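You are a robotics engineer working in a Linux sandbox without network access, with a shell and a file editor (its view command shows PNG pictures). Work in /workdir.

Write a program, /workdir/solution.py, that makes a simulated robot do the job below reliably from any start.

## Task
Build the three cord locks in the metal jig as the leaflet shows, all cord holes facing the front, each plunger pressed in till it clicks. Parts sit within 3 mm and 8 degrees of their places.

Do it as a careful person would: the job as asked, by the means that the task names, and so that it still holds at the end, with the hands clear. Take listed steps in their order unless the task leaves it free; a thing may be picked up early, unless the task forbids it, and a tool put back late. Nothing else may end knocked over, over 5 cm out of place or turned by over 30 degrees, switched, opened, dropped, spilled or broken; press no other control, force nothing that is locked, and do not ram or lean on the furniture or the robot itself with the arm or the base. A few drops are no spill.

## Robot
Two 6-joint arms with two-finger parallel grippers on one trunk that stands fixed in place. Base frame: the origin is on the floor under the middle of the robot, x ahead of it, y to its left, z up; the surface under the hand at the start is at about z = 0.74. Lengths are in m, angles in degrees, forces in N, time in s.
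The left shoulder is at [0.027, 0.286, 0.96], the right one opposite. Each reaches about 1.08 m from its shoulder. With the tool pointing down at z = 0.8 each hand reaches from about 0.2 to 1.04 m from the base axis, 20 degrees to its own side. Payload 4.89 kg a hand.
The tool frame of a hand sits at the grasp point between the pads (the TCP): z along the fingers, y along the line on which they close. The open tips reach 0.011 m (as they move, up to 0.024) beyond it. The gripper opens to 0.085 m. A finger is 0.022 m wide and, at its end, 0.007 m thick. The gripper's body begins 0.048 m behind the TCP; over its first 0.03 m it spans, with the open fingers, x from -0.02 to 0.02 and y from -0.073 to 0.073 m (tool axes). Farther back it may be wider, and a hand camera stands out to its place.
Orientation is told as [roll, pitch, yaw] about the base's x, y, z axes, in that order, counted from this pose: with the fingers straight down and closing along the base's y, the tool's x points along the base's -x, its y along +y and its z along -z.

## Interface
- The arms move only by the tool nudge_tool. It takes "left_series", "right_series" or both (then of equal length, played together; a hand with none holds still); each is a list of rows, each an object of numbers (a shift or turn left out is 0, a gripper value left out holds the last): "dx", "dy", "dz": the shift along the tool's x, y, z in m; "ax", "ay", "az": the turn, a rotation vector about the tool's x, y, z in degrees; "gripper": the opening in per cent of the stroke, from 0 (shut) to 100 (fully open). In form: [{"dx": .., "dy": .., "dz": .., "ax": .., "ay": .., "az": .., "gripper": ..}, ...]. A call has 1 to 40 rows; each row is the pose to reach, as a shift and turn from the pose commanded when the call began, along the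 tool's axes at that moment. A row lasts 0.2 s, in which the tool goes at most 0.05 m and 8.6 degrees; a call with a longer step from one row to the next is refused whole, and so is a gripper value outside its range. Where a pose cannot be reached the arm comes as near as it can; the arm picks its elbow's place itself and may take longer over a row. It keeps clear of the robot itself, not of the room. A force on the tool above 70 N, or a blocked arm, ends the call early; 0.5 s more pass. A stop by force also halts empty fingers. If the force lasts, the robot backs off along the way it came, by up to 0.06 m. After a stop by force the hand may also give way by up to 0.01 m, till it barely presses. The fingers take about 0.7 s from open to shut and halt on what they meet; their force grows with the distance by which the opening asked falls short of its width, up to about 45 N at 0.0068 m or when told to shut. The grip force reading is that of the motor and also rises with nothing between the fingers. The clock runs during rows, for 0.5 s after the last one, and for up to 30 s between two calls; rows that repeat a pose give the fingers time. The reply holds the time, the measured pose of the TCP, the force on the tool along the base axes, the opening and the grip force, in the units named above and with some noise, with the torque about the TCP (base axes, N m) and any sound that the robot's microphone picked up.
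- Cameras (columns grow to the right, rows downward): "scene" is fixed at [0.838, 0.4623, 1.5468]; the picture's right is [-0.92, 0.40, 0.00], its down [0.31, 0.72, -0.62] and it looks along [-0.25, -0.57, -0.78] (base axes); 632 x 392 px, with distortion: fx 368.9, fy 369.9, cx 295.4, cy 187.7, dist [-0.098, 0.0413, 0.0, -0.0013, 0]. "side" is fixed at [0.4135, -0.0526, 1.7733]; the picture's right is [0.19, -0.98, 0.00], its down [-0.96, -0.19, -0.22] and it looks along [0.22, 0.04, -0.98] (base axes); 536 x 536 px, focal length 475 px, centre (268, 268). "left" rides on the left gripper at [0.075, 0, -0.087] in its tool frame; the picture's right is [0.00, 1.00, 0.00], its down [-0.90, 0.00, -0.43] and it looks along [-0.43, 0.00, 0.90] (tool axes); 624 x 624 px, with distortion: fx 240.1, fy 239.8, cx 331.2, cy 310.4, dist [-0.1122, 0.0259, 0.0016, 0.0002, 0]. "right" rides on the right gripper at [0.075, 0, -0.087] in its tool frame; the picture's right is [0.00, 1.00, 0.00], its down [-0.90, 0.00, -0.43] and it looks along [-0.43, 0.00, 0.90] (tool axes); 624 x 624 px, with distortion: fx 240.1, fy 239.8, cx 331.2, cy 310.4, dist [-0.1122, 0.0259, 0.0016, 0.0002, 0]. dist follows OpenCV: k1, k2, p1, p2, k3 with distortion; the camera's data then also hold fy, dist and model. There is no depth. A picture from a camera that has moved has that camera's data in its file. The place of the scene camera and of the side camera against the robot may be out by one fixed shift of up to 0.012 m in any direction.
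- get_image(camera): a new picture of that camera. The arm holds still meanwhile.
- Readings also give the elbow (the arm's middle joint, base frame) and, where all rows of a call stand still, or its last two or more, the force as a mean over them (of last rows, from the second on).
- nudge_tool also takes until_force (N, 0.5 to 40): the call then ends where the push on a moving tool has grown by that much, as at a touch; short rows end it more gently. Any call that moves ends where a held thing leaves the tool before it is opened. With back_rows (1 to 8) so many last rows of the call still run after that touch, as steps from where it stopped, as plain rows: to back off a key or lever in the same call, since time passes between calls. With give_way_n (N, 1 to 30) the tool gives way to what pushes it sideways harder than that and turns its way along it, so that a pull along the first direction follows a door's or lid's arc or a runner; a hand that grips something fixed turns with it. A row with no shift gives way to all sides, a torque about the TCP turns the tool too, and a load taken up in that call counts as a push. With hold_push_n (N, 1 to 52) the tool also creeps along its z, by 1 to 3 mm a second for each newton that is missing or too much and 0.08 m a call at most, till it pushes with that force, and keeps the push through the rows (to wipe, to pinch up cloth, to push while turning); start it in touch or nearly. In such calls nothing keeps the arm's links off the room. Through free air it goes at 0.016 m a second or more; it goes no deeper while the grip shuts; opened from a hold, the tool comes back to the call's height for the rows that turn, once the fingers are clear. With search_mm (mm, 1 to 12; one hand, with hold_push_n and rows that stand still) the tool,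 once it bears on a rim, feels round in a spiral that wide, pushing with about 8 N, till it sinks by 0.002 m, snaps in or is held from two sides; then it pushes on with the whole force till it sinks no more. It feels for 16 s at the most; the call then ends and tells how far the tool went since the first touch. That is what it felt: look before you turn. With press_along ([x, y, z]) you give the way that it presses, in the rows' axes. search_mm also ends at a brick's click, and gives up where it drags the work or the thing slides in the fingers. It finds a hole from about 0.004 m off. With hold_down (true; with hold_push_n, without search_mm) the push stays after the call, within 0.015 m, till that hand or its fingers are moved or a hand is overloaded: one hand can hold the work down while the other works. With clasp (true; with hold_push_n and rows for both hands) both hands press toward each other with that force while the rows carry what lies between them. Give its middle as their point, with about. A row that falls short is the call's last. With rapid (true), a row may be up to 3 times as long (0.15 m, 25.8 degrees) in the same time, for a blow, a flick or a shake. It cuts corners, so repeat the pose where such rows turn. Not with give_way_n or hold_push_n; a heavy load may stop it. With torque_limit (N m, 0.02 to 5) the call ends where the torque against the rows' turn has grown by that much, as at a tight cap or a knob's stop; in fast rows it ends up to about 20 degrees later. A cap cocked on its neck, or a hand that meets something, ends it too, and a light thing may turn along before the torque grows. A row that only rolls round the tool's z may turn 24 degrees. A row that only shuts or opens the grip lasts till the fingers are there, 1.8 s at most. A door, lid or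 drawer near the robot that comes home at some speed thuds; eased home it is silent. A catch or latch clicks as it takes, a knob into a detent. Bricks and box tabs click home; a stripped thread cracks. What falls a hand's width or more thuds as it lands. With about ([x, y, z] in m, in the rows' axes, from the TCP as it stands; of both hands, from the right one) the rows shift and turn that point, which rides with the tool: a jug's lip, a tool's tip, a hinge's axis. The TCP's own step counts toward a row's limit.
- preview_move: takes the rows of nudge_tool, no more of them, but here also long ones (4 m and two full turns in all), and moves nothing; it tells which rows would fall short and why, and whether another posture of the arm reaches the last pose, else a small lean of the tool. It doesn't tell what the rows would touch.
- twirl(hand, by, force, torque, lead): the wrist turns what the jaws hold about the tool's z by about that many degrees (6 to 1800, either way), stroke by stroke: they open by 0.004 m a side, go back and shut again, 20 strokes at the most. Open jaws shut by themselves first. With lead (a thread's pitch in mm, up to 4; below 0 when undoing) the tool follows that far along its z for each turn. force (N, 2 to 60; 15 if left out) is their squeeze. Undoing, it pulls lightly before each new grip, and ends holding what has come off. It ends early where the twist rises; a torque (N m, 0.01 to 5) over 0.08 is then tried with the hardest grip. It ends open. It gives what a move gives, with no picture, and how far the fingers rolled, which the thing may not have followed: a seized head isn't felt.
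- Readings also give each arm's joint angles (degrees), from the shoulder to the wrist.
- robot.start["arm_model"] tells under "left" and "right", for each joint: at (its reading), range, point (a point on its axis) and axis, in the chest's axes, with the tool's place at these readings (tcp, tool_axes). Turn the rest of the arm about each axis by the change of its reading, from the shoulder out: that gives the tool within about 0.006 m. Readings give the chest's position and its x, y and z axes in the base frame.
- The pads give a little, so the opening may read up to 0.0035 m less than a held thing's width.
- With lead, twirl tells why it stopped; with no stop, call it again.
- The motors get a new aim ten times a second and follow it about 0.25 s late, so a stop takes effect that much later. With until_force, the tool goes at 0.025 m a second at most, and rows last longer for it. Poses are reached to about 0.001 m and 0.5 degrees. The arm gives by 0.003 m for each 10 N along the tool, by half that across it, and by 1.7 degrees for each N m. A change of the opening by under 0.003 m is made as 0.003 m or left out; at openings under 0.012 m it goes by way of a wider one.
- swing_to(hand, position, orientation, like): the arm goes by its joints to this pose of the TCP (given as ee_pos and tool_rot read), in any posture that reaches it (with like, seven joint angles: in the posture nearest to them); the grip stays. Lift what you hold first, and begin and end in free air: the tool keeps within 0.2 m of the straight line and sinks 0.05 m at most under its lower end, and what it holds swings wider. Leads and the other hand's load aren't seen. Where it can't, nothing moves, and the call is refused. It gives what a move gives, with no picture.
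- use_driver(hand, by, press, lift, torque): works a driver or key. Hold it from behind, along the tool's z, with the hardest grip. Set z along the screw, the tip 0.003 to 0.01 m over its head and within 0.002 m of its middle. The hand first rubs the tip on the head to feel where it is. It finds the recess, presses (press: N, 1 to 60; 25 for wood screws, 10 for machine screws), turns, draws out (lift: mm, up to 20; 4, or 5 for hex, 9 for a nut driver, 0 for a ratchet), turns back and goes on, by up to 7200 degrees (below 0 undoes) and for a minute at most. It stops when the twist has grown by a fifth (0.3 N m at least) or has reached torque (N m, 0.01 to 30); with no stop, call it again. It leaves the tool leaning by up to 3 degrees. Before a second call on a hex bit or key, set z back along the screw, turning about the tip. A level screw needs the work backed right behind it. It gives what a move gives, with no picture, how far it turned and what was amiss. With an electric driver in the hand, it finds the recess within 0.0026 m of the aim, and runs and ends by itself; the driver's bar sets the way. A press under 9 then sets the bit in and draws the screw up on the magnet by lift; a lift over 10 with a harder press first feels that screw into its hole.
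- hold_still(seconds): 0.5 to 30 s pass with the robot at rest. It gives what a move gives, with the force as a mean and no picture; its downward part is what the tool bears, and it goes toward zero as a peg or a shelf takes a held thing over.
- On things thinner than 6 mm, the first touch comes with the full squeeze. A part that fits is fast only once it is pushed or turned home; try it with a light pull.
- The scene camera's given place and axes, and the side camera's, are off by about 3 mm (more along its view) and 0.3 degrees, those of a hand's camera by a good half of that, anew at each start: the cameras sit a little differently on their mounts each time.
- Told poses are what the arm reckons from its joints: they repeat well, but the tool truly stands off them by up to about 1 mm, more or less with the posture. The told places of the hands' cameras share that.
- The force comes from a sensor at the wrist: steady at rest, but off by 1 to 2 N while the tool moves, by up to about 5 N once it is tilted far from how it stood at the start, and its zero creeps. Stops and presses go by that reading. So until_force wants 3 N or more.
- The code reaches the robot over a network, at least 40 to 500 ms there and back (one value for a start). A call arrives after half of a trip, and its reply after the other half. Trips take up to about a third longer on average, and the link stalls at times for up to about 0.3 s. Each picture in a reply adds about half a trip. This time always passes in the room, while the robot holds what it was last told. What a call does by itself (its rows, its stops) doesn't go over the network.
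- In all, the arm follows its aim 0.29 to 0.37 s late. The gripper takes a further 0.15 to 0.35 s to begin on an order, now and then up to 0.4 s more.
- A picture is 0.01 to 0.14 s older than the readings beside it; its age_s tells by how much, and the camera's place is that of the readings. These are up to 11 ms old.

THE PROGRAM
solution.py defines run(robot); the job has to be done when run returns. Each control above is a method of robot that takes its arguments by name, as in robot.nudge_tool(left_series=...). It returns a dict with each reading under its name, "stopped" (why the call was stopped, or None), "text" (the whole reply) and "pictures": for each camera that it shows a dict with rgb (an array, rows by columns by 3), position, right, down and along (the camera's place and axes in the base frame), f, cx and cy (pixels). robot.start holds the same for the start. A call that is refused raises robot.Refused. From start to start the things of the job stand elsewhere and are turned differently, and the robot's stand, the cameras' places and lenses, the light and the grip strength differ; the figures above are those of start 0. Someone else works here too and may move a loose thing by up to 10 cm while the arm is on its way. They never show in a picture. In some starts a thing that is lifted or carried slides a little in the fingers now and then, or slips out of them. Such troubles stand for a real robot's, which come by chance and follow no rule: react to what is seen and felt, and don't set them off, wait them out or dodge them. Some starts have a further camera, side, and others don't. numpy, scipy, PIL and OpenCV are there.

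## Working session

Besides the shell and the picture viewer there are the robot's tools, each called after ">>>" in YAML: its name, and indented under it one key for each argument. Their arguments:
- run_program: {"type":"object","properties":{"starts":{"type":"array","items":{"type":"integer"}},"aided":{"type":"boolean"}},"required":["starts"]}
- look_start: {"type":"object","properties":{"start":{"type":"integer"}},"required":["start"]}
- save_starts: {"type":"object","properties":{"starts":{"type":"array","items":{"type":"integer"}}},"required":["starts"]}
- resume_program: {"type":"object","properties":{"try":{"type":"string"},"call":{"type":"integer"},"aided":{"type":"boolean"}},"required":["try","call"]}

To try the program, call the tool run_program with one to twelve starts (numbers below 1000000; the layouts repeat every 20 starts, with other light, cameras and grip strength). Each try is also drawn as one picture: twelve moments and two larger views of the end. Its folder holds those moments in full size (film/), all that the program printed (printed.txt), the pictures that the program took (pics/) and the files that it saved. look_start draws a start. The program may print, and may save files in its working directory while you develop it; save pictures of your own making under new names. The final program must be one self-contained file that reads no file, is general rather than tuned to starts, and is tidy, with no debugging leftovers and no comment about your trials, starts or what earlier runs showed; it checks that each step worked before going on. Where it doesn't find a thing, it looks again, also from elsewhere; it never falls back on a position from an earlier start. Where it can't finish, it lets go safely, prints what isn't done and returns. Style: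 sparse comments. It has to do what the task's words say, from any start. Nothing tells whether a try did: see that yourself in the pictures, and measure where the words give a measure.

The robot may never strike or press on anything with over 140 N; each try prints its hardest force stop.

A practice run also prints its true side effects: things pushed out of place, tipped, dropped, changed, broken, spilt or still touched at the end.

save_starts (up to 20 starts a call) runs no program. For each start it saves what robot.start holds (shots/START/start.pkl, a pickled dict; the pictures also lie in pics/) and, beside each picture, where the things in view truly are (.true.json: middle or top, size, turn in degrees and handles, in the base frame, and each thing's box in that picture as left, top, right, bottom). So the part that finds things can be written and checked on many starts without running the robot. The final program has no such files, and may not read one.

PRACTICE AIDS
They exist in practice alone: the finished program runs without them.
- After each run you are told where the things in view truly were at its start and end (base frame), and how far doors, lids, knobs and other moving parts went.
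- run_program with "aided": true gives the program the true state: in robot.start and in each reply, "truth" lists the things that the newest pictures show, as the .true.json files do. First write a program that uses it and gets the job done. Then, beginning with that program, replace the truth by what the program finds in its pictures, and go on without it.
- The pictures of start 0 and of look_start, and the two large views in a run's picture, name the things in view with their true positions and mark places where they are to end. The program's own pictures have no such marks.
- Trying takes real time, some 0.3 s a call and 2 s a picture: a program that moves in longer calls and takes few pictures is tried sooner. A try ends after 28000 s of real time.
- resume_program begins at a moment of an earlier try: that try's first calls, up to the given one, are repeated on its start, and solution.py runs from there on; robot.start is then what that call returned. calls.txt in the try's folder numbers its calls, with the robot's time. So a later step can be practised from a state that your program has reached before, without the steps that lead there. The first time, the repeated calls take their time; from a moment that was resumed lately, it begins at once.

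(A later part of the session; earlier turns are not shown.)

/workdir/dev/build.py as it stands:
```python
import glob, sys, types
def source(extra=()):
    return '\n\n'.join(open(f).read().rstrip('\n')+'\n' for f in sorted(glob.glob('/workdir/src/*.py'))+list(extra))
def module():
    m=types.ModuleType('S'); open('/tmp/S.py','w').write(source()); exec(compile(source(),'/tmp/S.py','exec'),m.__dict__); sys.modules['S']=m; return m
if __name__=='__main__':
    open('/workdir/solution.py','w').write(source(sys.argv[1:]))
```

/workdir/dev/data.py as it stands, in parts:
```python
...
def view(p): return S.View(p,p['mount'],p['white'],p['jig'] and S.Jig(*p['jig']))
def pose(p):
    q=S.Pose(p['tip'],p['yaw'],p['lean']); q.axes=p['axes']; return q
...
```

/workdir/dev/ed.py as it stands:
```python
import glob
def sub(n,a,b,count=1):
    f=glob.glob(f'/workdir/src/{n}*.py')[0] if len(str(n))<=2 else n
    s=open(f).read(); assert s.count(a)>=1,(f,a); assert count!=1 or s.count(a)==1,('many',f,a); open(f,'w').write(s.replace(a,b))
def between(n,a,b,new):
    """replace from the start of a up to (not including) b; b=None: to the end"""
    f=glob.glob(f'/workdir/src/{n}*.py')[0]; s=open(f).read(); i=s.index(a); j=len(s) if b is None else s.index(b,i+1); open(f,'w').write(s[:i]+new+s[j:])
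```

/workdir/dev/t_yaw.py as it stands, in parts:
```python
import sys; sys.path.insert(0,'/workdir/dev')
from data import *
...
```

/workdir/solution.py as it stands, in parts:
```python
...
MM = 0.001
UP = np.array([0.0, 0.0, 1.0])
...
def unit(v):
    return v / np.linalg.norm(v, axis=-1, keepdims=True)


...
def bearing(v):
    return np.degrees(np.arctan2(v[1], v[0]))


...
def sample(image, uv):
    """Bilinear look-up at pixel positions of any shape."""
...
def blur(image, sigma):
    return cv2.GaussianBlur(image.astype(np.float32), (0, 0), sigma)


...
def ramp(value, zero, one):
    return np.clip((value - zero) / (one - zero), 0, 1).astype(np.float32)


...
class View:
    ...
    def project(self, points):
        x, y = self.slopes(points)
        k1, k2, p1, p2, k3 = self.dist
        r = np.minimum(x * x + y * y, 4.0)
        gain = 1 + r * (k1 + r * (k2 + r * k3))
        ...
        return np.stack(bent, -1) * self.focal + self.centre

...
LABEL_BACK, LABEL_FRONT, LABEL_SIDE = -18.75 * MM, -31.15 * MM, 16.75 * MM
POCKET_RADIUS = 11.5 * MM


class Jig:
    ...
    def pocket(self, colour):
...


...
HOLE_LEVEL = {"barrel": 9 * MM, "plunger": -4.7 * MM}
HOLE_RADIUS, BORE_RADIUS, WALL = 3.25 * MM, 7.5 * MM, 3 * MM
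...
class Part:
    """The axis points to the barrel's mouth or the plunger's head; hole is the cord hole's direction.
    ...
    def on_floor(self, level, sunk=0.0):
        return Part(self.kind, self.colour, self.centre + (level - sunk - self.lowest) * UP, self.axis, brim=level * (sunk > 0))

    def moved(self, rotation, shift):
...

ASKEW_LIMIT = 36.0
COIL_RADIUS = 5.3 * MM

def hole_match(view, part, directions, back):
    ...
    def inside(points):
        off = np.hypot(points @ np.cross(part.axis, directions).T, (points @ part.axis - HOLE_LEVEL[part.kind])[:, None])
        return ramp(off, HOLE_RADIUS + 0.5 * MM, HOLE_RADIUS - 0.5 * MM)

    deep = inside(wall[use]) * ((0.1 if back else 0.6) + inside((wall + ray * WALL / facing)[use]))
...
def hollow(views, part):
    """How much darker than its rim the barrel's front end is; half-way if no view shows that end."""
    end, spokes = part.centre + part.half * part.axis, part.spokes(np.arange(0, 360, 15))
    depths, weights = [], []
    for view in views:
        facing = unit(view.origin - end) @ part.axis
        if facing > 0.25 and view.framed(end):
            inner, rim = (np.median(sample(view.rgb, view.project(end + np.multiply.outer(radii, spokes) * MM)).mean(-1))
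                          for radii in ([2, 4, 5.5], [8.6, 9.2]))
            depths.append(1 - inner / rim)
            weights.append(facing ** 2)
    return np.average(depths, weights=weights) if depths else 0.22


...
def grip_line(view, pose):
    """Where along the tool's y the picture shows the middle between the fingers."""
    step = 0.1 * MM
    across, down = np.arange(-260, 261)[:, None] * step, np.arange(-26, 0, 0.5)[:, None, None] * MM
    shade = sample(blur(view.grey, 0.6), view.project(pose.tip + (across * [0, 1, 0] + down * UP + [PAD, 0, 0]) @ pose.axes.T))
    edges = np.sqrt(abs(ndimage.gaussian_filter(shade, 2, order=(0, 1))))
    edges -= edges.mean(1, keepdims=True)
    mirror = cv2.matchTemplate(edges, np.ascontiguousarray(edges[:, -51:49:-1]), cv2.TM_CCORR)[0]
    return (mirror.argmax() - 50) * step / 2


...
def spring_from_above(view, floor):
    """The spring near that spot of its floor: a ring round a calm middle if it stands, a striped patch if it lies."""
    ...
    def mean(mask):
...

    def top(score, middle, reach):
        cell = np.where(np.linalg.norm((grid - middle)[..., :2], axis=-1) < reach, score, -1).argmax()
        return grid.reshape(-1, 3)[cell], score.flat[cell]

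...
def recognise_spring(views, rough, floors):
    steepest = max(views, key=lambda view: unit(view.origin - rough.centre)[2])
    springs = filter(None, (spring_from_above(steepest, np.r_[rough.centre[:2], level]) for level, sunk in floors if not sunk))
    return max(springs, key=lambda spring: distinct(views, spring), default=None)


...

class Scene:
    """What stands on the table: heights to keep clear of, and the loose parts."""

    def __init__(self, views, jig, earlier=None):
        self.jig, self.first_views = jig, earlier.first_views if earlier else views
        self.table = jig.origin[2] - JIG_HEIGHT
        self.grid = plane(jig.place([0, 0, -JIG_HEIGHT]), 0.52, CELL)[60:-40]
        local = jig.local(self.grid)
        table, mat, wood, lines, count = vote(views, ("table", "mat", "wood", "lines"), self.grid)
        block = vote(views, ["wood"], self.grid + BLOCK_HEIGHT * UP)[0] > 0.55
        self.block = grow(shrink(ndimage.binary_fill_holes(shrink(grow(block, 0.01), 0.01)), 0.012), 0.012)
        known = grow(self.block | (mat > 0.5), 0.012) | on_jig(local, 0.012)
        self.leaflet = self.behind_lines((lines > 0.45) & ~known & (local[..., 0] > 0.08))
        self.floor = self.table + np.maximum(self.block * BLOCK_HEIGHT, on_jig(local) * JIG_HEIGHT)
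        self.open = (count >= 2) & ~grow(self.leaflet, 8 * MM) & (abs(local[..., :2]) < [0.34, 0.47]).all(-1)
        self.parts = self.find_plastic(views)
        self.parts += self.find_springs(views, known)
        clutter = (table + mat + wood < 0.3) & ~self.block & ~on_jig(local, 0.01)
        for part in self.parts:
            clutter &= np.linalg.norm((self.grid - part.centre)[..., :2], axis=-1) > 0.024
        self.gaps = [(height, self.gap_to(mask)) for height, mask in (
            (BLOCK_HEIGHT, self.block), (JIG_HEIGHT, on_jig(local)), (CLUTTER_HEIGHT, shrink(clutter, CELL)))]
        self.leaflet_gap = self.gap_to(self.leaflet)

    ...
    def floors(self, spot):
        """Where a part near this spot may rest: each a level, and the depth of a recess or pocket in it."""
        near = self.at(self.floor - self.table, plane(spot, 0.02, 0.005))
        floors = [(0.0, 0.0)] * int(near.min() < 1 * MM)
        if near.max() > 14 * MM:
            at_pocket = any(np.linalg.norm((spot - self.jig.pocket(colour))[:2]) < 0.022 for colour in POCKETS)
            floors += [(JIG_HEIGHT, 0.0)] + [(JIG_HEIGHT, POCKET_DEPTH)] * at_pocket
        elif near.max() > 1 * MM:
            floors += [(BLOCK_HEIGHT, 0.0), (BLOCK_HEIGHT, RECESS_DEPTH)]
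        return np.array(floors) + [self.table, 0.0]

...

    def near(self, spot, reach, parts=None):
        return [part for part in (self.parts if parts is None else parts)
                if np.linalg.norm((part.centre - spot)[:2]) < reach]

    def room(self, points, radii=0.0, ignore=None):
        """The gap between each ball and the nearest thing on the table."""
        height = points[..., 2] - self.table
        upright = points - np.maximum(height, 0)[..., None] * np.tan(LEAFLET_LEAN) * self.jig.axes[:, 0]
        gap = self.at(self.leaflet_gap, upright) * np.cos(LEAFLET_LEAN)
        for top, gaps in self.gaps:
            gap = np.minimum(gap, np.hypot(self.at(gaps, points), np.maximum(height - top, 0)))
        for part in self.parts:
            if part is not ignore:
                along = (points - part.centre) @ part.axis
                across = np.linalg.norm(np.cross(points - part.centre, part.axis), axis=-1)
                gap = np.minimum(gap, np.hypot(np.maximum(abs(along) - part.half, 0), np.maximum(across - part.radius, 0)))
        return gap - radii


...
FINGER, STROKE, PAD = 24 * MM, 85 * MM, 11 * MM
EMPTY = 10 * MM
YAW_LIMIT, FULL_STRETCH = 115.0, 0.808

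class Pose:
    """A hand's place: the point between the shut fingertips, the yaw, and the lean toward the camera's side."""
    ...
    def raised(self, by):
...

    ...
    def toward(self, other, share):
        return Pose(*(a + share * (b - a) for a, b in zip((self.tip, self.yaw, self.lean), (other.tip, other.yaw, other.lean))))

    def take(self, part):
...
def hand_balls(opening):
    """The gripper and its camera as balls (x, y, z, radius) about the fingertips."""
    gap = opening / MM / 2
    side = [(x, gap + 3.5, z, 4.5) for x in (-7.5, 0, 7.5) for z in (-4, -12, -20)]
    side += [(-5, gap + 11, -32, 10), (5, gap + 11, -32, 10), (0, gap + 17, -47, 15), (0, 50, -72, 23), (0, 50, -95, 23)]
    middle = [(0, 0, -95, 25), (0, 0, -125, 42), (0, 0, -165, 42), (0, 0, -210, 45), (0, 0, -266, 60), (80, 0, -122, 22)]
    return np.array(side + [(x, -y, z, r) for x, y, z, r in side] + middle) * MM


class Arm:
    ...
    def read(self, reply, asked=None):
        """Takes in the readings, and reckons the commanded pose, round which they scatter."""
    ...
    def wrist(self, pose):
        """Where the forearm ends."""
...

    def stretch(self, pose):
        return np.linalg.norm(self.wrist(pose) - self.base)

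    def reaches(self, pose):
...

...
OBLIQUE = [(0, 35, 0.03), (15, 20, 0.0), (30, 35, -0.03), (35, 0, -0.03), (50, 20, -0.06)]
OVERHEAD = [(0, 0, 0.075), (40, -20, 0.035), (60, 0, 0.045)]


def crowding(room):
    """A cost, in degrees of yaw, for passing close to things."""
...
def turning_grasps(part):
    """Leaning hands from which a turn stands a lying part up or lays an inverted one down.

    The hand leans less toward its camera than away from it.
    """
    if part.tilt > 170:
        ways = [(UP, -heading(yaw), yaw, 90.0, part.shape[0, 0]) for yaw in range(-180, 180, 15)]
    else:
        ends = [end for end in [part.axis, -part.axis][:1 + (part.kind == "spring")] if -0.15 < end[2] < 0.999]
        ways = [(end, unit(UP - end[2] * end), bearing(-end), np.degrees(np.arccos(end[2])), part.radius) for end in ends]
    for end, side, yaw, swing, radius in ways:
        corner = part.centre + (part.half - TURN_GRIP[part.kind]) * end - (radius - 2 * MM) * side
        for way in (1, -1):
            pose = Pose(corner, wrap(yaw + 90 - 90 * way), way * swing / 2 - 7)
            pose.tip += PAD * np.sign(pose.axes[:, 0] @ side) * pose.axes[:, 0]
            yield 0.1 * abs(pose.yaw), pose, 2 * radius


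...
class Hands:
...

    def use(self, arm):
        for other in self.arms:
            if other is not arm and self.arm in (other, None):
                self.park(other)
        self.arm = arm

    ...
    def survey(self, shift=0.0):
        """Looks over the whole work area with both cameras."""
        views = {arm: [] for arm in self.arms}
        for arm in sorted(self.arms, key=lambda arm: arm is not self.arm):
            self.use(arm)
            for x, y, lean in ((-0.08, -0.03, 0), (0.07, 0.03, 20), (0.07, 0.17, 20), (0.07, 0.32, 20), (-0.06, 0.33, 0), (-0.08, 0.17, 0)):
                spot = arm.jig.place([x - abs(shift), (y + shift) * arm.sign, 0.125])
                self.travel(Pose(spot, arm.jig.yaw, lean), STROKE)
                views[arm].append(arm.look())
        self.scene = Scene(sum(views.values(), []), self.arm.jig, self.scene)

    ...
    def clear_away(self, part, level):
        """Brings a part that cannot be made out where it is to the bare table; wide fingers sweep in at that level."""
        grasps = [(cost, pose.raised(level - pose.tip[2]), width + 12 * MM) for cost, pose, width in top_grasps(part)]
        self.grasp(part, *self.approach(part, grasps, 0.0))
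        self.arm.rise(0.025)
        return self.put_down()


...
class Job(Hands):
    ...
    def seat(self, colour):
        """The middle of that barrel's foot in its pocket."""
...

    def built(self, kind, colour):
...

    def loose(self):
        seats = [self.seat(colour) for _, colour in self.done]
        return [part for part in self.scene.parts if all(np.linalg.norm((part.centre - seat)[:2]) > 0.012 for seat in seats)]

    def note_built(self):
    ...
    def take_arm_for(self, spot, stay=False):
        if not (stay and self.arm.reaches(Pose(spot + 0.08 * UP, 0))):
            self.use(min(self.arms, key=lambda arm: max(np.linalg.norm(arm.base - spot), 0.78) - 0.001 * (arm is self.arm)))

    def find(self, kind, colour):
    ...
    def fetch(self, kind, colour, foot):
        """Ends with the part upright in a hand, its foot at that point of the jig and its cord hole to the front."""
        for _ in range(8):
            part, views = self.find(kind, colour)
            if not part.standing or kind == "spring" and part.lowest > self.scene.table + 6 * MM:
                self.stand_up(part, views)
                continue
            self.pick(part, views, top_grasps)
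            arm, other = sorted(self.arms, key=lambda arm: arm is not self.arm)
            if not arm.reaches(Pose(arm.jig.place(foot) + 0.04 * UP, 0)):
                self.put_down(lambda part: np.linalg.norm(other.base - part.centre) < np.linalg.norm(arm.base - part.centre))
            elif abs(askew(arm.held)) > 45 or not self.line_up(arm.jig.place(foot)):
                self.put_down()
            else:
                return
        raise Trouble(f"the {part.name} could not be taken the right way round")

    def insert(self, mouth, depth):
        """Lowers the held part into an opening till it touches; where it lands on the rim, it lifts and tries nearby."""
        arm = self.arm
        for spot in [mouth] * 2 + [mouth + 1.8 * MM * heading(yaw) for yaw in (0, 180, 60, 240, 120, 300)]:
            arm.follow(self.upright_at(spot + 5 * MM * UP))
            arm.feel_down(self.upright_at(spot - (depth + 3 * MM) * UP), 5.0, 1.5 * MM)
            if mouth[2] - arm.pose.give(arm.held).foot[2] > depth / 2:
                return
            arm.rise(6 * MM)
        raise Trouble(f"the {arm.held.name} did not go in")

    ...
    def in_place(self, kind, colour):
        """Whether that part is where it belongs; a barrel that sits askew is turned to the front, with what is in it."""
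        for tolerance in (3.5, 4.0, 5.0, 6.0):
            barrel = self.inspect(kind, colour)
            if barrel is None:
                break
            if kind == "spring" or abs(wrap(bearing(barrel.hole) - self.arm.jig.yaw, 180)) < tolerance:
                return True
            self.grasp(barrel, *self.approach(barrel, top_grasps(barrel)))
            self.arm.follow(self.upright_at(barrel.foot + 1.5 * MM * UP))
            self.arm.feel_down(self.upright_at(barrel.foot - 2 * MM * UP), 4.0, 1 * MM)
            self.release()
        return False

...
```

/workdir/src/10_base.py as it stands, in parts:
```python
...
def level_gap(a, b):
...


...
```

View /workdir/start0/pics/000_scene.png

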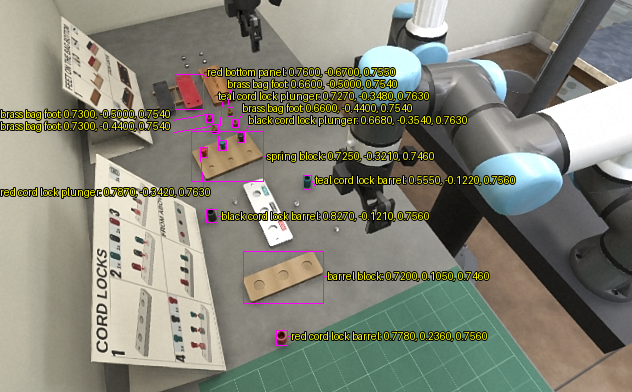

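```bash
cd /workdir && cp -r src dev/src_before_tidy && cat > /tmp/e.py <<'EOF'
import sys; sys.path.insert(0,'/workdir/dev')
from ed import *
sub(40,'''        return Part(self.kind, self.colour, self.centre + (level - sunk - self.lowest) * UP, self.axis, brim=level * (sunk > 0))
''','''        centre = self.centre + (level - sunk - self.lowest) * UP
        return Part(self.kind, self.colour, centre, self.axis, brim=level * (sunk > 0))
''')
sub(45,'''ASKEW_LIMIT = 36.0
''','''# ---------------------------------------------------------------- close looks at a part

ASKEW_LIMIT = 36.0
''')
sub(45,'''        off = np.hypot(points @ np.cross(part.axis, directions).T, (points @ part.axis - HOLE_LEVEL[part.kind])[:, None])
        return ramp(off, HOLE_RADIUS + 0.5 * MM, HOLE_RADIUS - 0.5 * MM)
''','''        across, along = points @ np.cross(part.axis, directions).T, points @ part.axis - HOLE_LEVEL[part.kind]
        return ramp(np.hypot(across, along[:, None]), HOLE_RADIUS + 0.5 * MM, HOLE_RADIUS - 0.5 * MM)
''')
sub(45,'''            inner, rim = (np.median(sample(view.rgb, view.project(end + np.multiply.outer(radii, spokes) * MM)).mean(-1))
                          for radii in ([2, 4, 5.5], [8.6, 9.2]))
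''','''            rings = (end + np.multiply.outer(radii, spokes) * MM for radii in ([2, 4, 5.5], [8.6, 9.2]))
            inner, rim = (np.median(sample(view.rgb, view.project(ring)).mean(-1)) for ring in rings)
''')
sub(45,'''    shade = sample(blur(view.grey, 0.6), view.project(pose.tip + (across * [0, 1, 0] + down * UP + [PAD, 0, 0]) @ pose.axes.T))
''','''    fingers = pose.tip + (across * [0, 1, 0] + down * UP + [PAD, 0, 0]) @ pose.axes.T
    shade = sample(blur(view.grey, 0.6), view.project(fingers))
''')
sub(45,'np.where(np.linalg.norm((grid - middle)[..., :2], axis=-1) < reach','np.where(level_gap(grid, middle) < reach')
sub(45,'''    springs = filter(None, (spring_from_above(steepest, np.r_[rough.centre[:2], level]) for level, sunk in floors if not sunk))
    return max(springs, key''','''    springs = [spring_from_above(steepest, np.r_[rough.centre[:2], level]) for level, sunk in floors if not sunk]
    return max(filter(None, springs), key''')
sub(50,'np.linalg.norm((self.grid - part.centre)[..., :2], axis=-1) > 0.024','level_gap(self.grid, part.centre) > 0.024')
sub(50,'np.linalg.norm((spot - self.jig.pocket(colour))[:2]) < 0.022','level_gap(spot, self.jig.pocket(colour)) < 0.022')
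sub(50,'''        return [part for part in (self.parts if parts is None else parts)
                if np.linalg.norm((part.centre - spot)[:2]) < reach]
''','''        return [part for part in (self.parts if parts is None else parts) if level_gap(part.centre, spot) < reach]
''')
sub(50,'''                along = (points - part.centre) @ part.axis
                across = np.linalg.norm(np.cross(points - part.centre, part.axis), axis=-1)
                gap = np.minimum(gap, np.hypot(np.maximum(abs(along) - part.half, 0), np.maximum(across - part.radius, 0)))
''','''                along = abs((points - part.centre) @ part.axis) - part.half
                across = np.linalg.norm(np.cross(points - part.centre, part.axis), axis=-1) - part.radius
                gap = np.minimum(gap, np.hypot(np.maximum(along, 0), np.maximum(across, 0)))
''')
sub(60,'''        return Pose(*(a + share * (b - a) for a, b in zip((self.tip, self.yaw, self.lean), (other.tip, other.yaw, other.lean))))
''','''        ends = (self.tip, other.tip), (self.yaw, other.yaw), (self.lean, other.lean)
        return Pose(*(a + share * (b - a) for a, b in ends))
''')
sub(60,'''    side += [(-5, gap + 11, -32, 10), (5, gap + 11, -32, 10), (0, gap + 17, -47, 15), (0, 50, -72, 23), (0, 50, -95, 23)]
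    middle = [(0, 0, -95, 25), (0, 0, -125, 42), (0, 0, -165, 42), (0, 0, -210, 45), (0, 0, -266, 60), (80, 0, -122, 22)]
    return np.array(side + [(x, -y, z, r) for x, y, z, r in side] + middle) * MM
''','''    side += [(-5, gap + 11, -32, 10), (5, gap + 11, -32, 10), (0, gap + 17, -47, 15)]
    side += [(0, 50, -72, 23), (0, 50, -95, 23)]
    middle = [(0, 0, -95, 25), (0, 0, -125, 42), (0, 0, -165, 42), (0, 0, -210, 45), (0, 0, -266, 60)]
    camera = [(80, 0, -122, 22)]
    return np.array(side + [(x, -y, z, r) for x, y, z, r in side] + middle + camera) * MM
''')
sub(70,'''        ways = [(end, unit(UP - end[2] * end), bearing(-end), np.degrees(np.arccos(end[2])), part.radius) for end in ends]
''','''        ways = [(end, unit(UP - end[2] * end), bearing(-end), np.degrees(np.arccos(end[2])), part.radius)
                for end in ends]
''')
sub(70,'''            for x, y, lean in ((-0.08, -0.03, 0), (0.07, 0.03, 20), (0.07, 0.17, 20), (0.07, 0.32, 20), (-0.06, 0.33, 0), (-0.08, 0.17, 0)):
''','''            for x, y, lean in SURVEY:
''')
sub(70,'''OVERHEAD = [(0, 0, 0.075), (40, -20, 0.035), (60, 0, 0.045)]
''','''OVERHEAD = [(0, 0, 0.075), (40, -20, 0.035), (60, 0, 0.045)]
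# Stances for a look over the table: ahead of the jig, to the arm's own side, and lean.
SURVEY = [(-0.08, -0.03, 0), (0.07, 0.03, 20), (0.07, 0.17, 20), (0.07, 0.32, 20), (-0.06, 0.33, 0), (-0.08, 0.17, 0)]
''')
sub(80,'all(np.linalg.norm((part.centre - seat)[:2]) > 0.012 for seat in seats)','all(level_gap(part.centre, seat) > 0.012 for seat in seats)')
sub(80,'''        if not (stay and self.arm.reaches(Pose(spot + 0.08 * UP, 0))):
            self.use(min(self.arms, key=lambda arm: max(np.linalg.norm(arm.base - spot), 0.78) - 0.001 * (arm is self.arm)))
''','''        if not (stay and self.arm.reaches(Pose(spot + 0.08 * UP, 0))):
            self.use(min(self.working_first(), key=lambda arm: max(arm.distance(spot), EASY_REACH)))
''')
sub(80,'arm, other = sorted(self.arms, key=lambda arm: arm is not self.arm)','arm, other = self.working_first()')
sub(80,'np.linalg.norm(other.base - part.centre) < np.linalg.norm(arm.base - part.centre)','other.distance(part.centre) < arm.distance(part.centre)')
sub(70,'for arm in sorted(self.arms, key=lambda arm: arm is not self.arm):','for arm in self.working_first():')
sub(70,'''    def use(self, arm):
''','''    def working_first(self):
        return sorted(self.arms, key=lambda arm: arm is not self.arm)

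    def use(self, arm):
''')
sub(60,'''    def stretch(self, pose):
        return np.linalg.norm(self.wrist(pose) - self.base)
''','''    def distance(self, point):
        return np.linalg.norm(point - self.base)

    def stretch(self, pose):
        return self.distance(self.wrist(pose))
''')
sub(60,'YAW_LIMIT, FULL_STRETCH = 115.0, 0.808','YAW_LIMIT, EASY_REACH, FULL_STRETCH = 115.0, 0.78, 0.808')
sub(80,'"""Lowers the held part into an opening till it touches; where it lands on the rim, it lifts and tries nearby."""','"""Lowers the held part into an opening till it touches; from the rim it lifts and tries nearby."""')
sub(80,'"""Whether that part is where it belongs; a barrel that sits askew is turned to the front, with what is in it."""','"""Whether that part is where it belongs; a barrel that sits askew is turned to the front, with all in it."""')
EOF
python /tmp/e.py && awk 'length>120{print FILENAME": "FNR": "length}' src/*.py; python dev/build.py && python - <<'EOF'
import ast,re
s=open('/workdir/solution.py').read(); t=ast.parse(s)
names=set()
for n in ast.walk(t):
    if isinstance(n,(ast.FunctionDef,ast.ClassDef)): names.add(n.name)
    if isinstance(n,ast.Name) and isinstance(n.ctx,ast.Store): names.add(n.id)
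    if isinstance(n,ast.Attribute) and isinstance(n.ctx,ast.Store): names.add(n.attr)
    if isinstance(n,ast.arg): names.add(n.arg)
for n in sorted(names):
    if len(re.findall(r'\b'+n+r'\b',s))<2: print('unused',n)
# unused locals
for f in ast.walk(t):
    if isinstance(f,ast.FunctionDef):
        st={n.id for n in ast.walk(f) if isinstance(n,ast.Name) and isinstance(n.ctx,ast.Store)}|{a.arg for a in f.args.args}
        ld={n.id for n in ast.walk(f) if isinstance(n,ast.Name) and isinstance(n.ctx,ast.Load)}
        u=st-ld-{'_','self'}
        if u: print(f.name,u)
EOF
python -m pyflakes solution.py 2>&1 | head; grep -n "\.near(" src/*.py
```

```text
unused POCKET_RADIUS
unused run
python3.13: No module named pyflakes
src/50_scene.py:91:                if part and distinct(views, part) > 0.5 and not self.near(part.centre, 0.018, parts):
src/50_scene.py:104:            if not self.near(spots[cell], 0.014, self.parts + springs):
```

```bash
cd /workdir && cat > /tmp/e.py <<'EOF'
import sys; sys.path.insert(0,'/workdir/dev')
from ed import *
sub(30,'POCKET_RADIUS = 11.5 * MM\n','')
sub(50,'''    def near(self, spot, reach, parts=None):
        return [part for part in (self.parts if parts is None else parts) if level_gap(part.centre, spot) < reach]

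''','')
sub(50,'''class Scene:
''','''def apart(spot, parts, reach):
    return all(level_gap(part.centre, spot) >= reach for part in parts)


class Scene:
''')
sub(50,'not self.near(part.centre, 0.018, parts)','apart(part.centre, parts, 0.018)')
sub(50,'not self.near(spots[cell], 0.014, self.parts + springs)','apart(spots[cell], self.parts + springs, 0.014)')
sub(80,'''        seats = [self.seat(colour) for _, colour in self.done]
        return [part for part in self.scene.parts if all(level_gap(part.centre, seat) > 0.012 for seat in seats)]
''','''        built = [self.built(*step) for step in self.done]
        return [part for part in self.scene.parts if apart(part.centre, built, 0.012)]
''')
sub(70,'''        grasps = [(cost, pose.raised(level - pose.tip[2]), width + 12 * MM) for cost, pose, width in top_grasps(part)]
''','''        grasps = [(cost + extra, pose.raised(level - pose.tip[2]), width + margin)
                  for cost, pose, width in top_grasps(part) for extra, margin in ((0, 12 * MM), (60, 4 * MM))]
''')
EOF
python /tmp/e.py; grep -n "POCKET_RADIUS\|\.near(" dev/*.py | head; python dev/build.py; python -c "import solution"; wc -l solution.py
```

```text
1487 solution.py
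```

>>> run_program:
  starts: [150,151,152,153,154,155]
  aided: false

```text
start 150: the program ran to its end; ended at 544 s after 297 calls; force stops 0; side effects: none; picture: runs/019_start150/film.png
truly, at the start (base frame, m): red cord lock barrel middle [0.694, 0.149, 0.756], turned 155.0 degrees; cord lock spring middle [0.654, 0.172, 0.747], turned 70.0 degrees; black cord lock barrel middle [0.399, 0.172, 0.756], turned -136.0 degrees; cord lock spring middle [0.547, -0.225, 0.747], turned -117.0 degrees; teal cord lock barrel middle [0.815, 0.249, 0.756], turned -71.0 degrees; cord lock spring middle [0.756, 0.019, 0.747], turned -67.0 degrees; red cord lock plunger middle [0.652, -0.235, 0.749], turned -33.0 degrees; black cord lock plunger middle [0.53, -0.146, 0.763], turned -95.0 degrees; teal cord lock plunger middle [0.59, -0.151, 0.763], turned -95.0 degrees; barrel block middle [0.62, 0.255, 0.746], turned -90.0 degrees; brass bag foot middle [0.63, -0.29, 0.754], turned -90.0 degrees; brass bag foot middle [0.63, -0.35, 0.754], turned -90.0 degrees; brass bag foot middle [0.56, -0.29, 0.754], turned -90.0 degrees; brass bag foot middle [0.56, -0.35, 0.754], turned -90.0 degrees; spring block middle [0.592, -0.123, 0.746], turned -95.0 degrees; red bottom panel middle [0.66, -0.52, 0.755], turned -90.0 degrees
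truly, at the end (base frame, m): red cord lock barrel middle [0.596, 0.13, 0.761], turned 90.0 degrees; black cord lock barrel middle [0.596, 0.07, 0.761], turned -90.0 degrees; cord lock spring middle [0.596, 0.07, 0.756], turned -104.0 degrees; teal cord lock barrel middle [0.596, 0.011, 0.761], turned -91.0 degrees; cord lock spring middle [0.596, 0.01, 0.756], turned -76.0 degrees; red cord lock plunger middle [0.596, 0.13, 0.778], turned -90.0 degrees; black cord lock plunger middle [0.596, 0.07, 0.778], turned -88.0 degrees; teal cord lock plunger middle [0.596, 0.011, 0.778], turned -87.0 degrees; brass bag foot middle [0.56, -0.35, 0.754], turned -90.0 degrees; brass bag foot middle [0.56, -0.29, 0.754], turned -90.0 degrees; brass bag foot middle [0.63, -0.35, 0.754], turned -90.0 degrees; red bottom panel middle [0.66, -0.52, 0.755], turned -90.0 degrees; brass bag foot middle [0.63, -0.29, 0.754], turned -90.0 degrees; barrel block middle [0.62, 0.255, 0.746], turned -90.0 degrees; panel rest middle [0.705, -0.52, 0.747], turned -90.0 degrees; bottom stiffener middle [0.747, -0.52, 0.756], turned -90.0 degrees
All three cord locks are built.

start 151: the program ran to its end; ended at 464 s after 263 calls; force stops 0; side effects: none; picture: runs/019_start151/film.png
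truly, at the start (base frame, m): red cord lock barrel middle [0.678, 0.13, 0.756], turned 125.0 degrees; cord lock spring middle [0.537, 0.137, 0.747], turned -6.0 degrees; black cord lock barrel middle [0.664, -0.003, 0.756], turned -26.0 degrees; cord lock spring middle [0.504, -0.085, 0.747], turned -52.0 degrees; teal cord lock barrel middle [0.73, 0.025, 0.756], turned -49.0 degrees; cord lock spring middle [0.438, -0.044, 0.747], turned -3.0 degrees; red cord lock plunger middle [0.628, -0.218, 0.763], turned -68.0 degrees; black cord lock plunger middle [0.516, -0.262, 0.763], turned -68.0 degrees; teal cord lock plunger middle [0.572, -0.24, 0.763], turned -68.0 degrees; barrel block middle [0.62, 0.205, 0.746], turned -90.0 degrees; brass bag foot middle [0.56, -0.34, 0.754], turned -90.0 degrees; brass bag foot middle [0.56, -0.4, 0.754], turned -90.0 degrees; brass bag foot middle [0.63, -0.34, 0.754], turned -90.0 degrees; brass bag foot middle [0.63, -0.4, 0.754], turned -90.0 degrees; spring block middle [0.561, -0.214, 0.746], turned -68.0 degrees; red bottom panel middle [0.66, -0.57, 0.755], turned -90.0 degrees
truly, at the end (base frame, m): red cord lock barrel middle [0.595, 0.081, 0.761], turned 91.0 degrees; cord lock spring middle [0.595, 0.08, 0.756], turned -23.0 degrees; black cord lock barrel middle [0.595, 0.02, 0.761], turned -90.0 degrees; cord lock spring middle [0.597, -0.04, 0.756], turned -28.0 degrees; teal cord lock barrel middle [0.597, -0.04, 0.761], turned -90.0 degrees; cord lock spring middle [0.595, 0.02, 0.756], turned 2.0 degrees; red cord lock plunger middle [0.595, 0.081, 0.778], turned -87.0 degrees; black cord lock plunger middle [0.595, 0.02, 0.778], turned -85.0 degrees; teal cord lock plunger middle [0.597, -0.04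, 0.778], turned -83.0 degrees; brass bag foot middle [0.56, -0.4, 0.754], turned -90.0 degrees; brass bag foot middle [0.56, -0.34, 0.754], turned -90.0 degrees; brass bag foot middle [0.63, -0.4, 0.754], turned -90.0 degrees; brass bag foot middle [0.63, -0.34, 0.754], turned -90.0 degrees; red bottom panel middle [0.66, -0.57, 0.755], turned -90.0 degrees; spring block middle [0.562, -0.214, 0.746], turned -68.0 degrees; panel rest middle [0.705, -0.57, 0.747], turned -90.0 degrees
All three cord locks are built.

start 152: the program ran to its end; ended at 575 s after 265 calls; force stops 0; side effects: none; picture: runs/019_start152/film.png
truly, at the start (base frame, m): red cord lock barrel middle [0.691, 0.013, 0.756], turned -147.0 degrees; cord lock spring middle [0.512, -0.176, 0.747], turned 140.0 degrees; black cord lock barrel middle [0.661, -0.085, 0.756], turned -60.0 degrees; cord lock spring middle [0.531, 0.01, 0.747], turned -151.0 degrees; teal cord lock barrel middle [0.485, 0.216, 0.756], turned 27.0 degrees; cord lock spring middle [0.806, -0.274, 0.747], turned 82.0 degrees; red cord lock plunger middle [0.725, -0.27, 0.763], turned -98.0 degrees; black cord lock plunger middle [0.606, -0.252, 0.763], turned -98.0 degrees; teal cord lock plunger middle [0.665, -0.261, 0.763], turned -98.0 degrees; barrel block middle [0.62, 0.155, 0.746], turned -90.0 degrees; leaflet middle [0.856, 0.076, 0.873], turned -89.0 degrees; brass bag foot middle [0.63, -0.39, 0.754], turned -90.0 degrees; spring block middle [0.669, -0.233, 0.746], turned -98.0 degrees; brass bag foot middle [0.56, -0.39, 0.754], turned -90.0 degrees; brass bag foot middle [0.63, -0.45, 0.754], turned -90.0 degrees; brass bag foot middle [0.56, -0.45, 0.754], turned -90.0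 degrees
truly, at the end (base frame, m): red cord lock barrel middle [0.596, 0.03, 0.761], turned -90.0 degrees; cord lock spring middle [0.596, -0.03, 0.756], turned 112.0 degrees; black cord lock barrel middle [0.597, -0.03, 0.761], turned -90.0 degrees; cord lock spring middle [0.596, 0.03, 0.756], turned -159.0 degrees; teal cord lock barrel middle [0.597, -0.089, 0.761], turned 89.0 degrees; cord lock spring middle [0.596, -0.09, 0.756], turned 54.0 degrees; red cord lock plunger middle [0.596, 0.03, 0.778], turned -92.0 degrees; black cord lock plunger middle [0.597, -0.03, 0.778], turned -91.0 degrees; teal cord lock plunger middle [0.597, -0.089, 0.778], turned -88.0 degrees; brass bag foot middle [0.56, -0.45, 0.754], turned -90.0 degrees; brass bag foot middle [0.56, -0.39, 0.754], turned -90.0 degrees; brass bag foot middle [0.63, -0.45, 0.754], turned -90.0 degrees; brass bag foot middle [0.63, -0.39, 0.754], turned -90.0 degrees; red bottom panel middle [0.66, -0.62, 0.755], turned -90.0 degrees; panel rest middle [0.705, -0.62, 0.747], turned -90.0 degrees; spring block middle [0.669, -0.233, 0.746], turned -98.0 degrees
All three cord locks are built.

start 153: the program ran to its end; ended at 705 s after 369 calls; force stops 0; side effects: none; picture: runs/019_start153/film.png
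truly, at the start (base frame, m): red cord lock barrel middle [0.72, 0.098, 0.756], turned 56.0 degrees; cord lock spring middle [0.497, 0.027, 0.747], turned 176.0 degrees; black cord lock barrel middle [0.634, 0.312, 0.756], turned 65.0 degrees; cord lock spring middle [0.444, -0.117, 0.747], turned -140.0 degrees; teal cord lock barrel middle [0.474, 0.245, 0.756], turned 60.0 degrees; cord lock spring middle [0.485, -0.014, 0.747], turned 156.0 degrees; red cord lock plunger middle [0.698, -0.215, 0.763], turned -98.0 degrees; black cord lock plunger middle [0.579, -0.198, 0.763], turned -98.0 degrees; teal cord lock plunger middle [0.638, -0.207, 0.763], turned -98.0 degrees; brass bag foot middle [0.63, -0.34, 0.754], turned -90.0 degrees; brass bag foot middle [0.63, -0.4, 0.754], turned -90.0 degrees; brass bag foot middle [0.56, -0.34, 0.754], turned -90.0 degrees; spring block middle [0.642, -0.179, 0.746], turned -98.0 degrees; brass bag foot middle [0.56, -0.4, 0.754], turned -90.0 degrees; barrel block middle [0.62, 0.205, 0.746], turned -90.0 degrees; red bottom panel middle [0.66, -0.57, 0.755], turned -90.0 degrees
truly, at the end (base frame, m): red cord lock barrel middle [0.596, 0.08, 0.761], turned 90.0 degrees; cord lock spring middle [0.597, -0.04, 0.756], turned 172.0 degrees; black cord lock barrel middle [0.595, 0.02, 0.761], turned 90.0 degrees; cord lock spring middle [0.596, 0.08, 0.756], turned -121.0 degrees; teal cord lock barrel middle [0.596, -0.04, 0.761], turned 90.0 degrees; cord lock spring middle [0.594, 0.02, 0.756], turned 165.0 degrees; red cord lock plunger middle [0.596, 0.08, 0.778], turned -85.0 degrees; black cord lock plunger middle [0.595, 0.02, 0.778], turned -89.0 degrees; teal cord lock plunger middle [0.596, -0.04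, 0.778], turned -89.0 degrees; brass bag foot middle [0.56, -0.4, 0.754], turned -90.0 degrees; brass bag foot middle [0.56, -0.34, 0.754], turned -90.0 degrees; brass bag foot middle [0.63, -0.4, 0.754], turned -90.0 degrees; brass bag foot middle [0.63, -0.34, 0.754], turned -90.0 degrees; red bottom panel middle [0.66, -0.57, 0.755], turned -90.0 degrees; panel rest middle [0.705, -0.57, 0.747], turned -90.0 degrees; barrel block middle [0.62, 0.205, 0.746], turned -90.0 degrees
At the teal lock's barrel, the teal barrel slipped out of the fingers.
At the black lock's plunger, the black plunger slipped out of the fingers.
All three cord locks are built.

start 154: the program ran to its end; ended at 556 s after 269 calls; force stops 0; side effects: none; picture: runs/019_start154/film.png
truly, at the start (base frame, m): red cord lock barrel middle [0.489, 0.093, 0.756], turned 95.0 degrees; cord lock spring middle [0.557, 0.135, 0.747], turned -64.0 degrees; black cord lock barrel middle [0.769, 0.126, 0.756], turned 166.0 degrees; cord lock spring middle [0.735, 0.175, 0.747], turned 89.0 degrees; teal cord lock barrel middle [0.741, 0.405, 0.756], turned -38.0 degrees; cord lock spring middle [0.53, -0.136, 0.747], turned -147.0 degrees; red cord lock plunger middle [0.739, -0.158, 0.763], turned -99.0 degrees; black cord lock plunger middle [0.621, -0.138, 0.763], turned -99.0 degrees; teal cord lock plunger middle [0.68, -0.148, 0.763], turned -99.0 degrees; spring block middle [0.684, -0.121, 0.746], turned -99.0 degrees; brass bag foot middle [0.61, -0.24, 0.754], turned -90.0 degrees; brass bag foot middle [0.68, -0.24, 0.754], turned -90.0 degrees; barrel block middle [0.67, 0.305, 0.746], turned -90.0 degrees; brass bag foot middle [0.61, -0.3, 0.754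], turned -90.0 degrees; brass bag foot middle [0.68, -0.3, 0.754], turned -90.0 degrees; leaflet middle [0.929, 0.021, 0.873], turned -96.0 degrees
truly, at the end (base frame, m): red cord lock barrel middle [0.646, 0.18, 0.761], turned 91.0 degrees; cord lock spring middle [0.646, 0.12, 0.756], turned -67.0 degrees; black cord lock barrel middle [0.646, 0.12, 0.761], turned 90.0 degrees; cord lock spring middle [0.647, 0.059, 0.756], turned 74.0 degrees; teal cord lock barrel middle [0.646, 0.06, 0.761], turned -90.0 degrees; cord lock spring middle [0.646, 0.181, 0.756], turned -130.0 degrees; red cord lock plunger middle [0.646, 0.18, 0.778], turned -91.0 degrees; black cord lock plunger middle [0.646, 0.12, 0.778], turned -93.0 degrees; teal cord lock plunger middle [0.646, 0.06, 0.778], turned -87.0 degrees; brass bag foot middle [0.61, -0.3, 0.754], turned -90.0 degrees; red bottom panel middle [0.71, -0.47, 0.755], turned -90.0 degrees; brass bag foot middle [0.61, -0.24, 0.754], turned -90.0 degrees; barrel block middle [0.67, 0.305, 0.746], turned -90.0 degrees; brass bag foot middle [0.68, -0.3, 0.754], turned -90.0 degrees; panel rest middle [0.755, -0.47, 0.747], turned -90.0 degrees; brass bag foot middle [0.68, -0.24, 0.754], turned -90.0 degrees
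All three cord locks are built.

start 155: the program ran to its end; ended at 685 s after 299 calls; force stops 0; side effects: none; picture: runs/019_start155/film.png
truly, at the start (base frame, m): red cord lock barrel middle [0.549, 0.116, 0.756], turned -66.0 degrees; cord lock spring middle [0.565, -0.289, 0.747], turned 65.0 degrees; black cord lock barrel middle [0.728, 0.173, 0.75], turned -148.0 degrees; cord lock spring middle [0.558, -0.176, 0.747], turned 77.0 degrees; teal cord lock barrel middle [0.613, -0.162, 0.756], turned 2.0 degrees; cord lock spring middle [0.647, -0.106, 0.747], turned 47.0 degrees; red cord lock plunger middle [0.902, -0.331, 0.749], turned -28.0 degrees; black cord lock plunger middle [0.71, -0.313, 0.763], turned -90.0 degrees; teal cord lock plunger middle [0.77, -0.313, 0.763], turned -90.0 degrees; barrel block middle [0.694, 0.082, 0.746], turned -65.0 degrees; brass bag foot middle [0.71, -0.44, 0.754], turned -90.0 degrees; spring block middle [0.77, -0.285, 0.746], turned -90.0 degrees; brass bag foot middle [0.78, -0.44, 0.754], turned -90.0 degrees; brass bag foot middle [0.71, -0.5, 0.754], turned -90.0 degrees; brass bag foot middle [0.78, -0.5, 0.754], turned -90.0 degrees
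truly, at the end (base frame, m): red cord lock barrel middle [0.745, -0.02, 0.761], turned -90.0 degrees; cord lock spring middle [0.746, -0.08, 0.756], turned 74.0 degrees; black cord lock barrel middle [0.747, -0.079, 0.761], turned -91.0 degrees; cord lock spring middle [0.746, -0.02, 0.756], turned 72.0 degrees; teal cord lock barrel middle [0.746, -0.14, 0.761], turned 90.0 degrees; cord lock spring middle [0.746, -0.14, 0.756], turned 43.0 degrees; red cord lock plunger middle [0.745, -0.02, 0.778], turned -91.0 degrees; black cord lock plunger middle [0.747, -0.079, 0.778], turned -89.0 degrees; teal cord lock plunger middle [0.746, -0.14, 0.778], turned -88.0 degrees; brass bag foot middle [0.71, -0.44, 0.754], turned -90.0 degrees; brass bag foot middle [0.71, -0.5, 0.754], turned -90.0 degrees; brass bag foot middle [0.78, -0.44, 0.754], turned -90.0 degrees; brass bag foot middle [0.78, -0.5, 0.754], turned -90.0 degrees; spring block middle [0.77, -0.285, 0.746], turned -90.0 degrees
All three cord locks are built.
```

```bash
cd /workdir && cat dev/t_yaw.py dev/data.py; ls dev; ls runs/019_start151 runs/019_start151/pics | head -30; ls runs | wc -l; du -sh runs
```

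```text
import sys; sys.path.insert(0,'/workdir/dev')
from data import *
import os,pickle
MM=1e-3
def cases(pats):
  for d in runs(*pats):
    P=list(pics([d],lambda p:'in_place' in p['where']))
    for a,b in zip(P,P[1:]):
        if not (a['lean']>10 and int(b['file'][-3:])==int(a['file'][-3:])+1 and b['lean']<10): continue
        jig=S.Jig(*a['jig'])
        col=min(S.POCKETS,key=lambda c:abs(jig.local(a['tip'])[1]-S.POCKETS[c]))
        seat=jig.pocket(col); tb=truth(a,'barrel',col,seat+[0,0,0.016],0.005); tp=truth(a,'plunger',col,seat+[0,0,0.033],0.005)
        if not tb or tb['tilt']>3: continue
        stage='plunger' if tp else a['step'][0] if a['step'][0]!='plunger' else 'spring'
        yield a,b,stage,col,seat,tb
if __name__=='__main__':
  res={}; ims=[]
  for a,b,stage,col,seat,tb in cases(sys.argv[1:]):
        vs=[view(a),view(b)]
        barrel=S.Part('barrel',col,seat+16.5*MM*S.UP,brim=seat[2]+13*MM)
        seen,ag=S.fit_outline(vs,barrel,np.r_[2*MM,2*MM,0.05*MM,0.002,0.002,0.002])
        seen.centre[2]=barrel.centre[2]
        h,cl=S.find_hole(vs[:1],seen,1*MM)
        r=np.r_[S.wrap(S.bearing(h.hole)-(tb['yaw']+90),180),cl,ag,(seen.centre-barrel.centre)[:2]*1e3,a['lean'],a['yaw']]
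        res.setdefault((stage,col),[]).append(r)
        if abs(r[0])>3.5 or (stage=='plunger' and abs(S.wrap(tb['yaw']-90,180))>3):
            print(a['file'],stage,col,tb['yaw'],r)
            ims.append(label(crop(vs[0],seen.centre+[0,0,0.01],0.028,200,parts=[seen],gamma=0.6),a['file'][9:]+' %.0f'%r[0]))
  for k,v in sorted(res.items()):
    v=np.array(v); print(k,len(v),'err %.1f %.1f max %.1f'%(v[:,0].mean(),v[:,0].std(),abs(v[:,0]).max()),'clar',np.percentile(v[:,1],[0,50]))
  sheet(ims[:24],'v/show.png',6)
import pickle, cv2, numpy as np, glob
from PIL import Image
def load(f):
    d=pickle.load(open(f,'rb'))
    if 'pictures' in d: return list(d['pictures'].values())[0]
    if d['rgb'].ndim<3: d['rgb']=cv2.imdecode(d['rgb'],cv2.IMREAD_COLOR)
    return d
def sheet(ims,out,cols=4,size=None):
    h,w=ims[0].shape[:2]
    if size: h,w=int(h*size/w),size
    W=np.zeros(((len(ims)+cols-1)//cols*h,cols*w,3),'u1')
    for i,m in enumerate(ims):
        m=np.clip(m,0,255).astype('u1')
        if m.ndim==2: m=np.dstack([m]*3)
        W[i//cols*h:i//cols*h+h,i%cols*w:i%cols*w+w]=cv2.resize(m,(w,h),interpolation=cv2.INTER_AREA if m.shape[1]>w else cv2.INTER_CUBIC)
    Image.fromarray(W).save(out)
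import sys; sys.path.insert(0,'/workdir/dev'); sys.path.insert(0,'/workdir')
import build
S=build.module()
np.set_printoptions(precision=2,suppress=True,linewidth=200)
SETS=sorted(glob.glob('/workdir/runs/007_start*')+glob.glob('/workdir/runs/008_start*'),key=lambda d:int(d.split('start')[-1])%20)
def survey_views(d,tags=('find','s0','s1','s2','s3','c0','c1','c2','c3')):
    C=pickle.load(open('/workdir/dev/calib.pkl','rb')); J,T=pickle.load(open(d+'/truth.pkl','rb'))
    jig=S.Jig(J,0); out=[]; seen={}
    for a in ('left','right'):
        m=C[d,a][2] if np.linalg.norm(C[d,a][0]-J)<0.01 else np.zeros(6)
        ps=[load(f'{d}/{a}_{k}.pkl') for k in tags]
        for p in ps:
            for t in p['truth']: seen[t['name'],round(t['centre'][0],2),round(t['centre'][1],2)]=t
        vs=[S.View(p,m) for p in ps]
        white=S.table_colour(vs,jig)
        out+=[S.View(p,m,white,jig) for p in ps]
    return jig,out,list(seen.values())
def true_part(t):
    n=t['name'].split(); kind=n[-1]; col=n[0] if kind!='spring' else None
    return kind,col,np.array(t['centre']),t['tilt'],t['yaw']
def crop(v,c,half=0.035,size=160,layer=None,parts=(),gamma=0.8):
    uv=v.project(np.array(c)); h=max(8,int(half*240/np.linalg.norm(v.origin-c)))
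    src=v.rgb if layer is None else np.dstack([v.layers[layer]]*3)
    k=size/(2*h); M=np.array([[-k,0,size/2+k*uv[0]],[0,-k,size/2+k*uv[1]]])
    im=cv2.warpAffine(np.float32(src),M,(size,size),flags=cv2.INTER_CUBIC)
    im=(255*(np.clip(im,0,255)/255)**gamma).astype('u1').copy()
    for p in parts:
        P=p.outline(v)[0] if hasattr(p,'outline') else p
        for q in v.project(P)@M[:,:2].T+M[:,2]: cv2.circle(im,(int(round(q[0])),int(round(q[1]))),0,(255,255,0))
    return im
def runs(*pats):
    return [d for p in pats for d in sorted(glob.glob('/workdir/runs/'+p))]
def pics(dirs,where=None):
    for d in dirs:
        for f in sorted(glob.glob(d+'/p*.pkl')):
            p=pickle.load(open(f,'rb'))
            if where and not where(p): continue
            p['rgb']=cv2.imdecode(p['rgb'],cv2.IMREAD_COLOR); p['file']=f[len('/workdir/runs/'):-4]
            yield p
def view(p): return S.View(p,p['mount'],p['white'],p['jig'] and S.Jig(*p['jig']))
def pose(p):
    q=S.Pose(p['tip'],p['yaw'],p['lean']); q.axes=p['axes']; return q
def truth(p,kind,colour,near,reach=0.025):
    c=[t for t in p['truth'] or [] if 'cord lock '+kind in t['name'] and (colour or '') in t['name'] and np.linalg.norm(np.array(t['centre'])-near)<reach]
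    return min(c,key=lambda t:np.linalg.norm(np.array(t['centre'])-near)) if c else None
def label(im,s,y=10):
    cv2.putText(im,s,(2,y),0,0.35,(255,255,0),1); return im
base.py
build.py
calib.pkl
cam.py
coil.pkl
crop.py
data.py
datalib.py
ed.py
fault.py
fault2.py
hook.py
jig0.py
jig1.py
lib0.py
mkexam.py
moves.py
probe.py
show.py
src_before_clear
src_before_lean
src_before_tidy
stub.py
t_104.py
t_88.py
t_agree.py
t_check.py
t_coil.py
t_coil2.py
t_coil3.py
t_exam.py
t_hand.py
t_hand2.py
t_hole2.py
t_ident.py
t_ins.py
t_lean.py
t_look.py
t_nov.py
t_rec.py
t_scene.py
t_sj.py
t_sj2.py
t_spring.py
t_survey.py
t_x.py
t_yaw.py
yaws.py
runs/019_start151:
calls.txt
film
film.png
pics
printed.txt
solution.py

runs/019_start151/pics:
000_left.json
000_left.png
000_right.json
000_right.png
000_scene.json
000_scene.png
000_side.json
000_side.png
003_left.json
003_left.png
006_left.json
006_left.png
008_left.json
008_left.png
011_left.json
011_left.png
013_left.json
013_left.png
016_left.json
016_left.png
020_right.json
90
8.9G	runs
```

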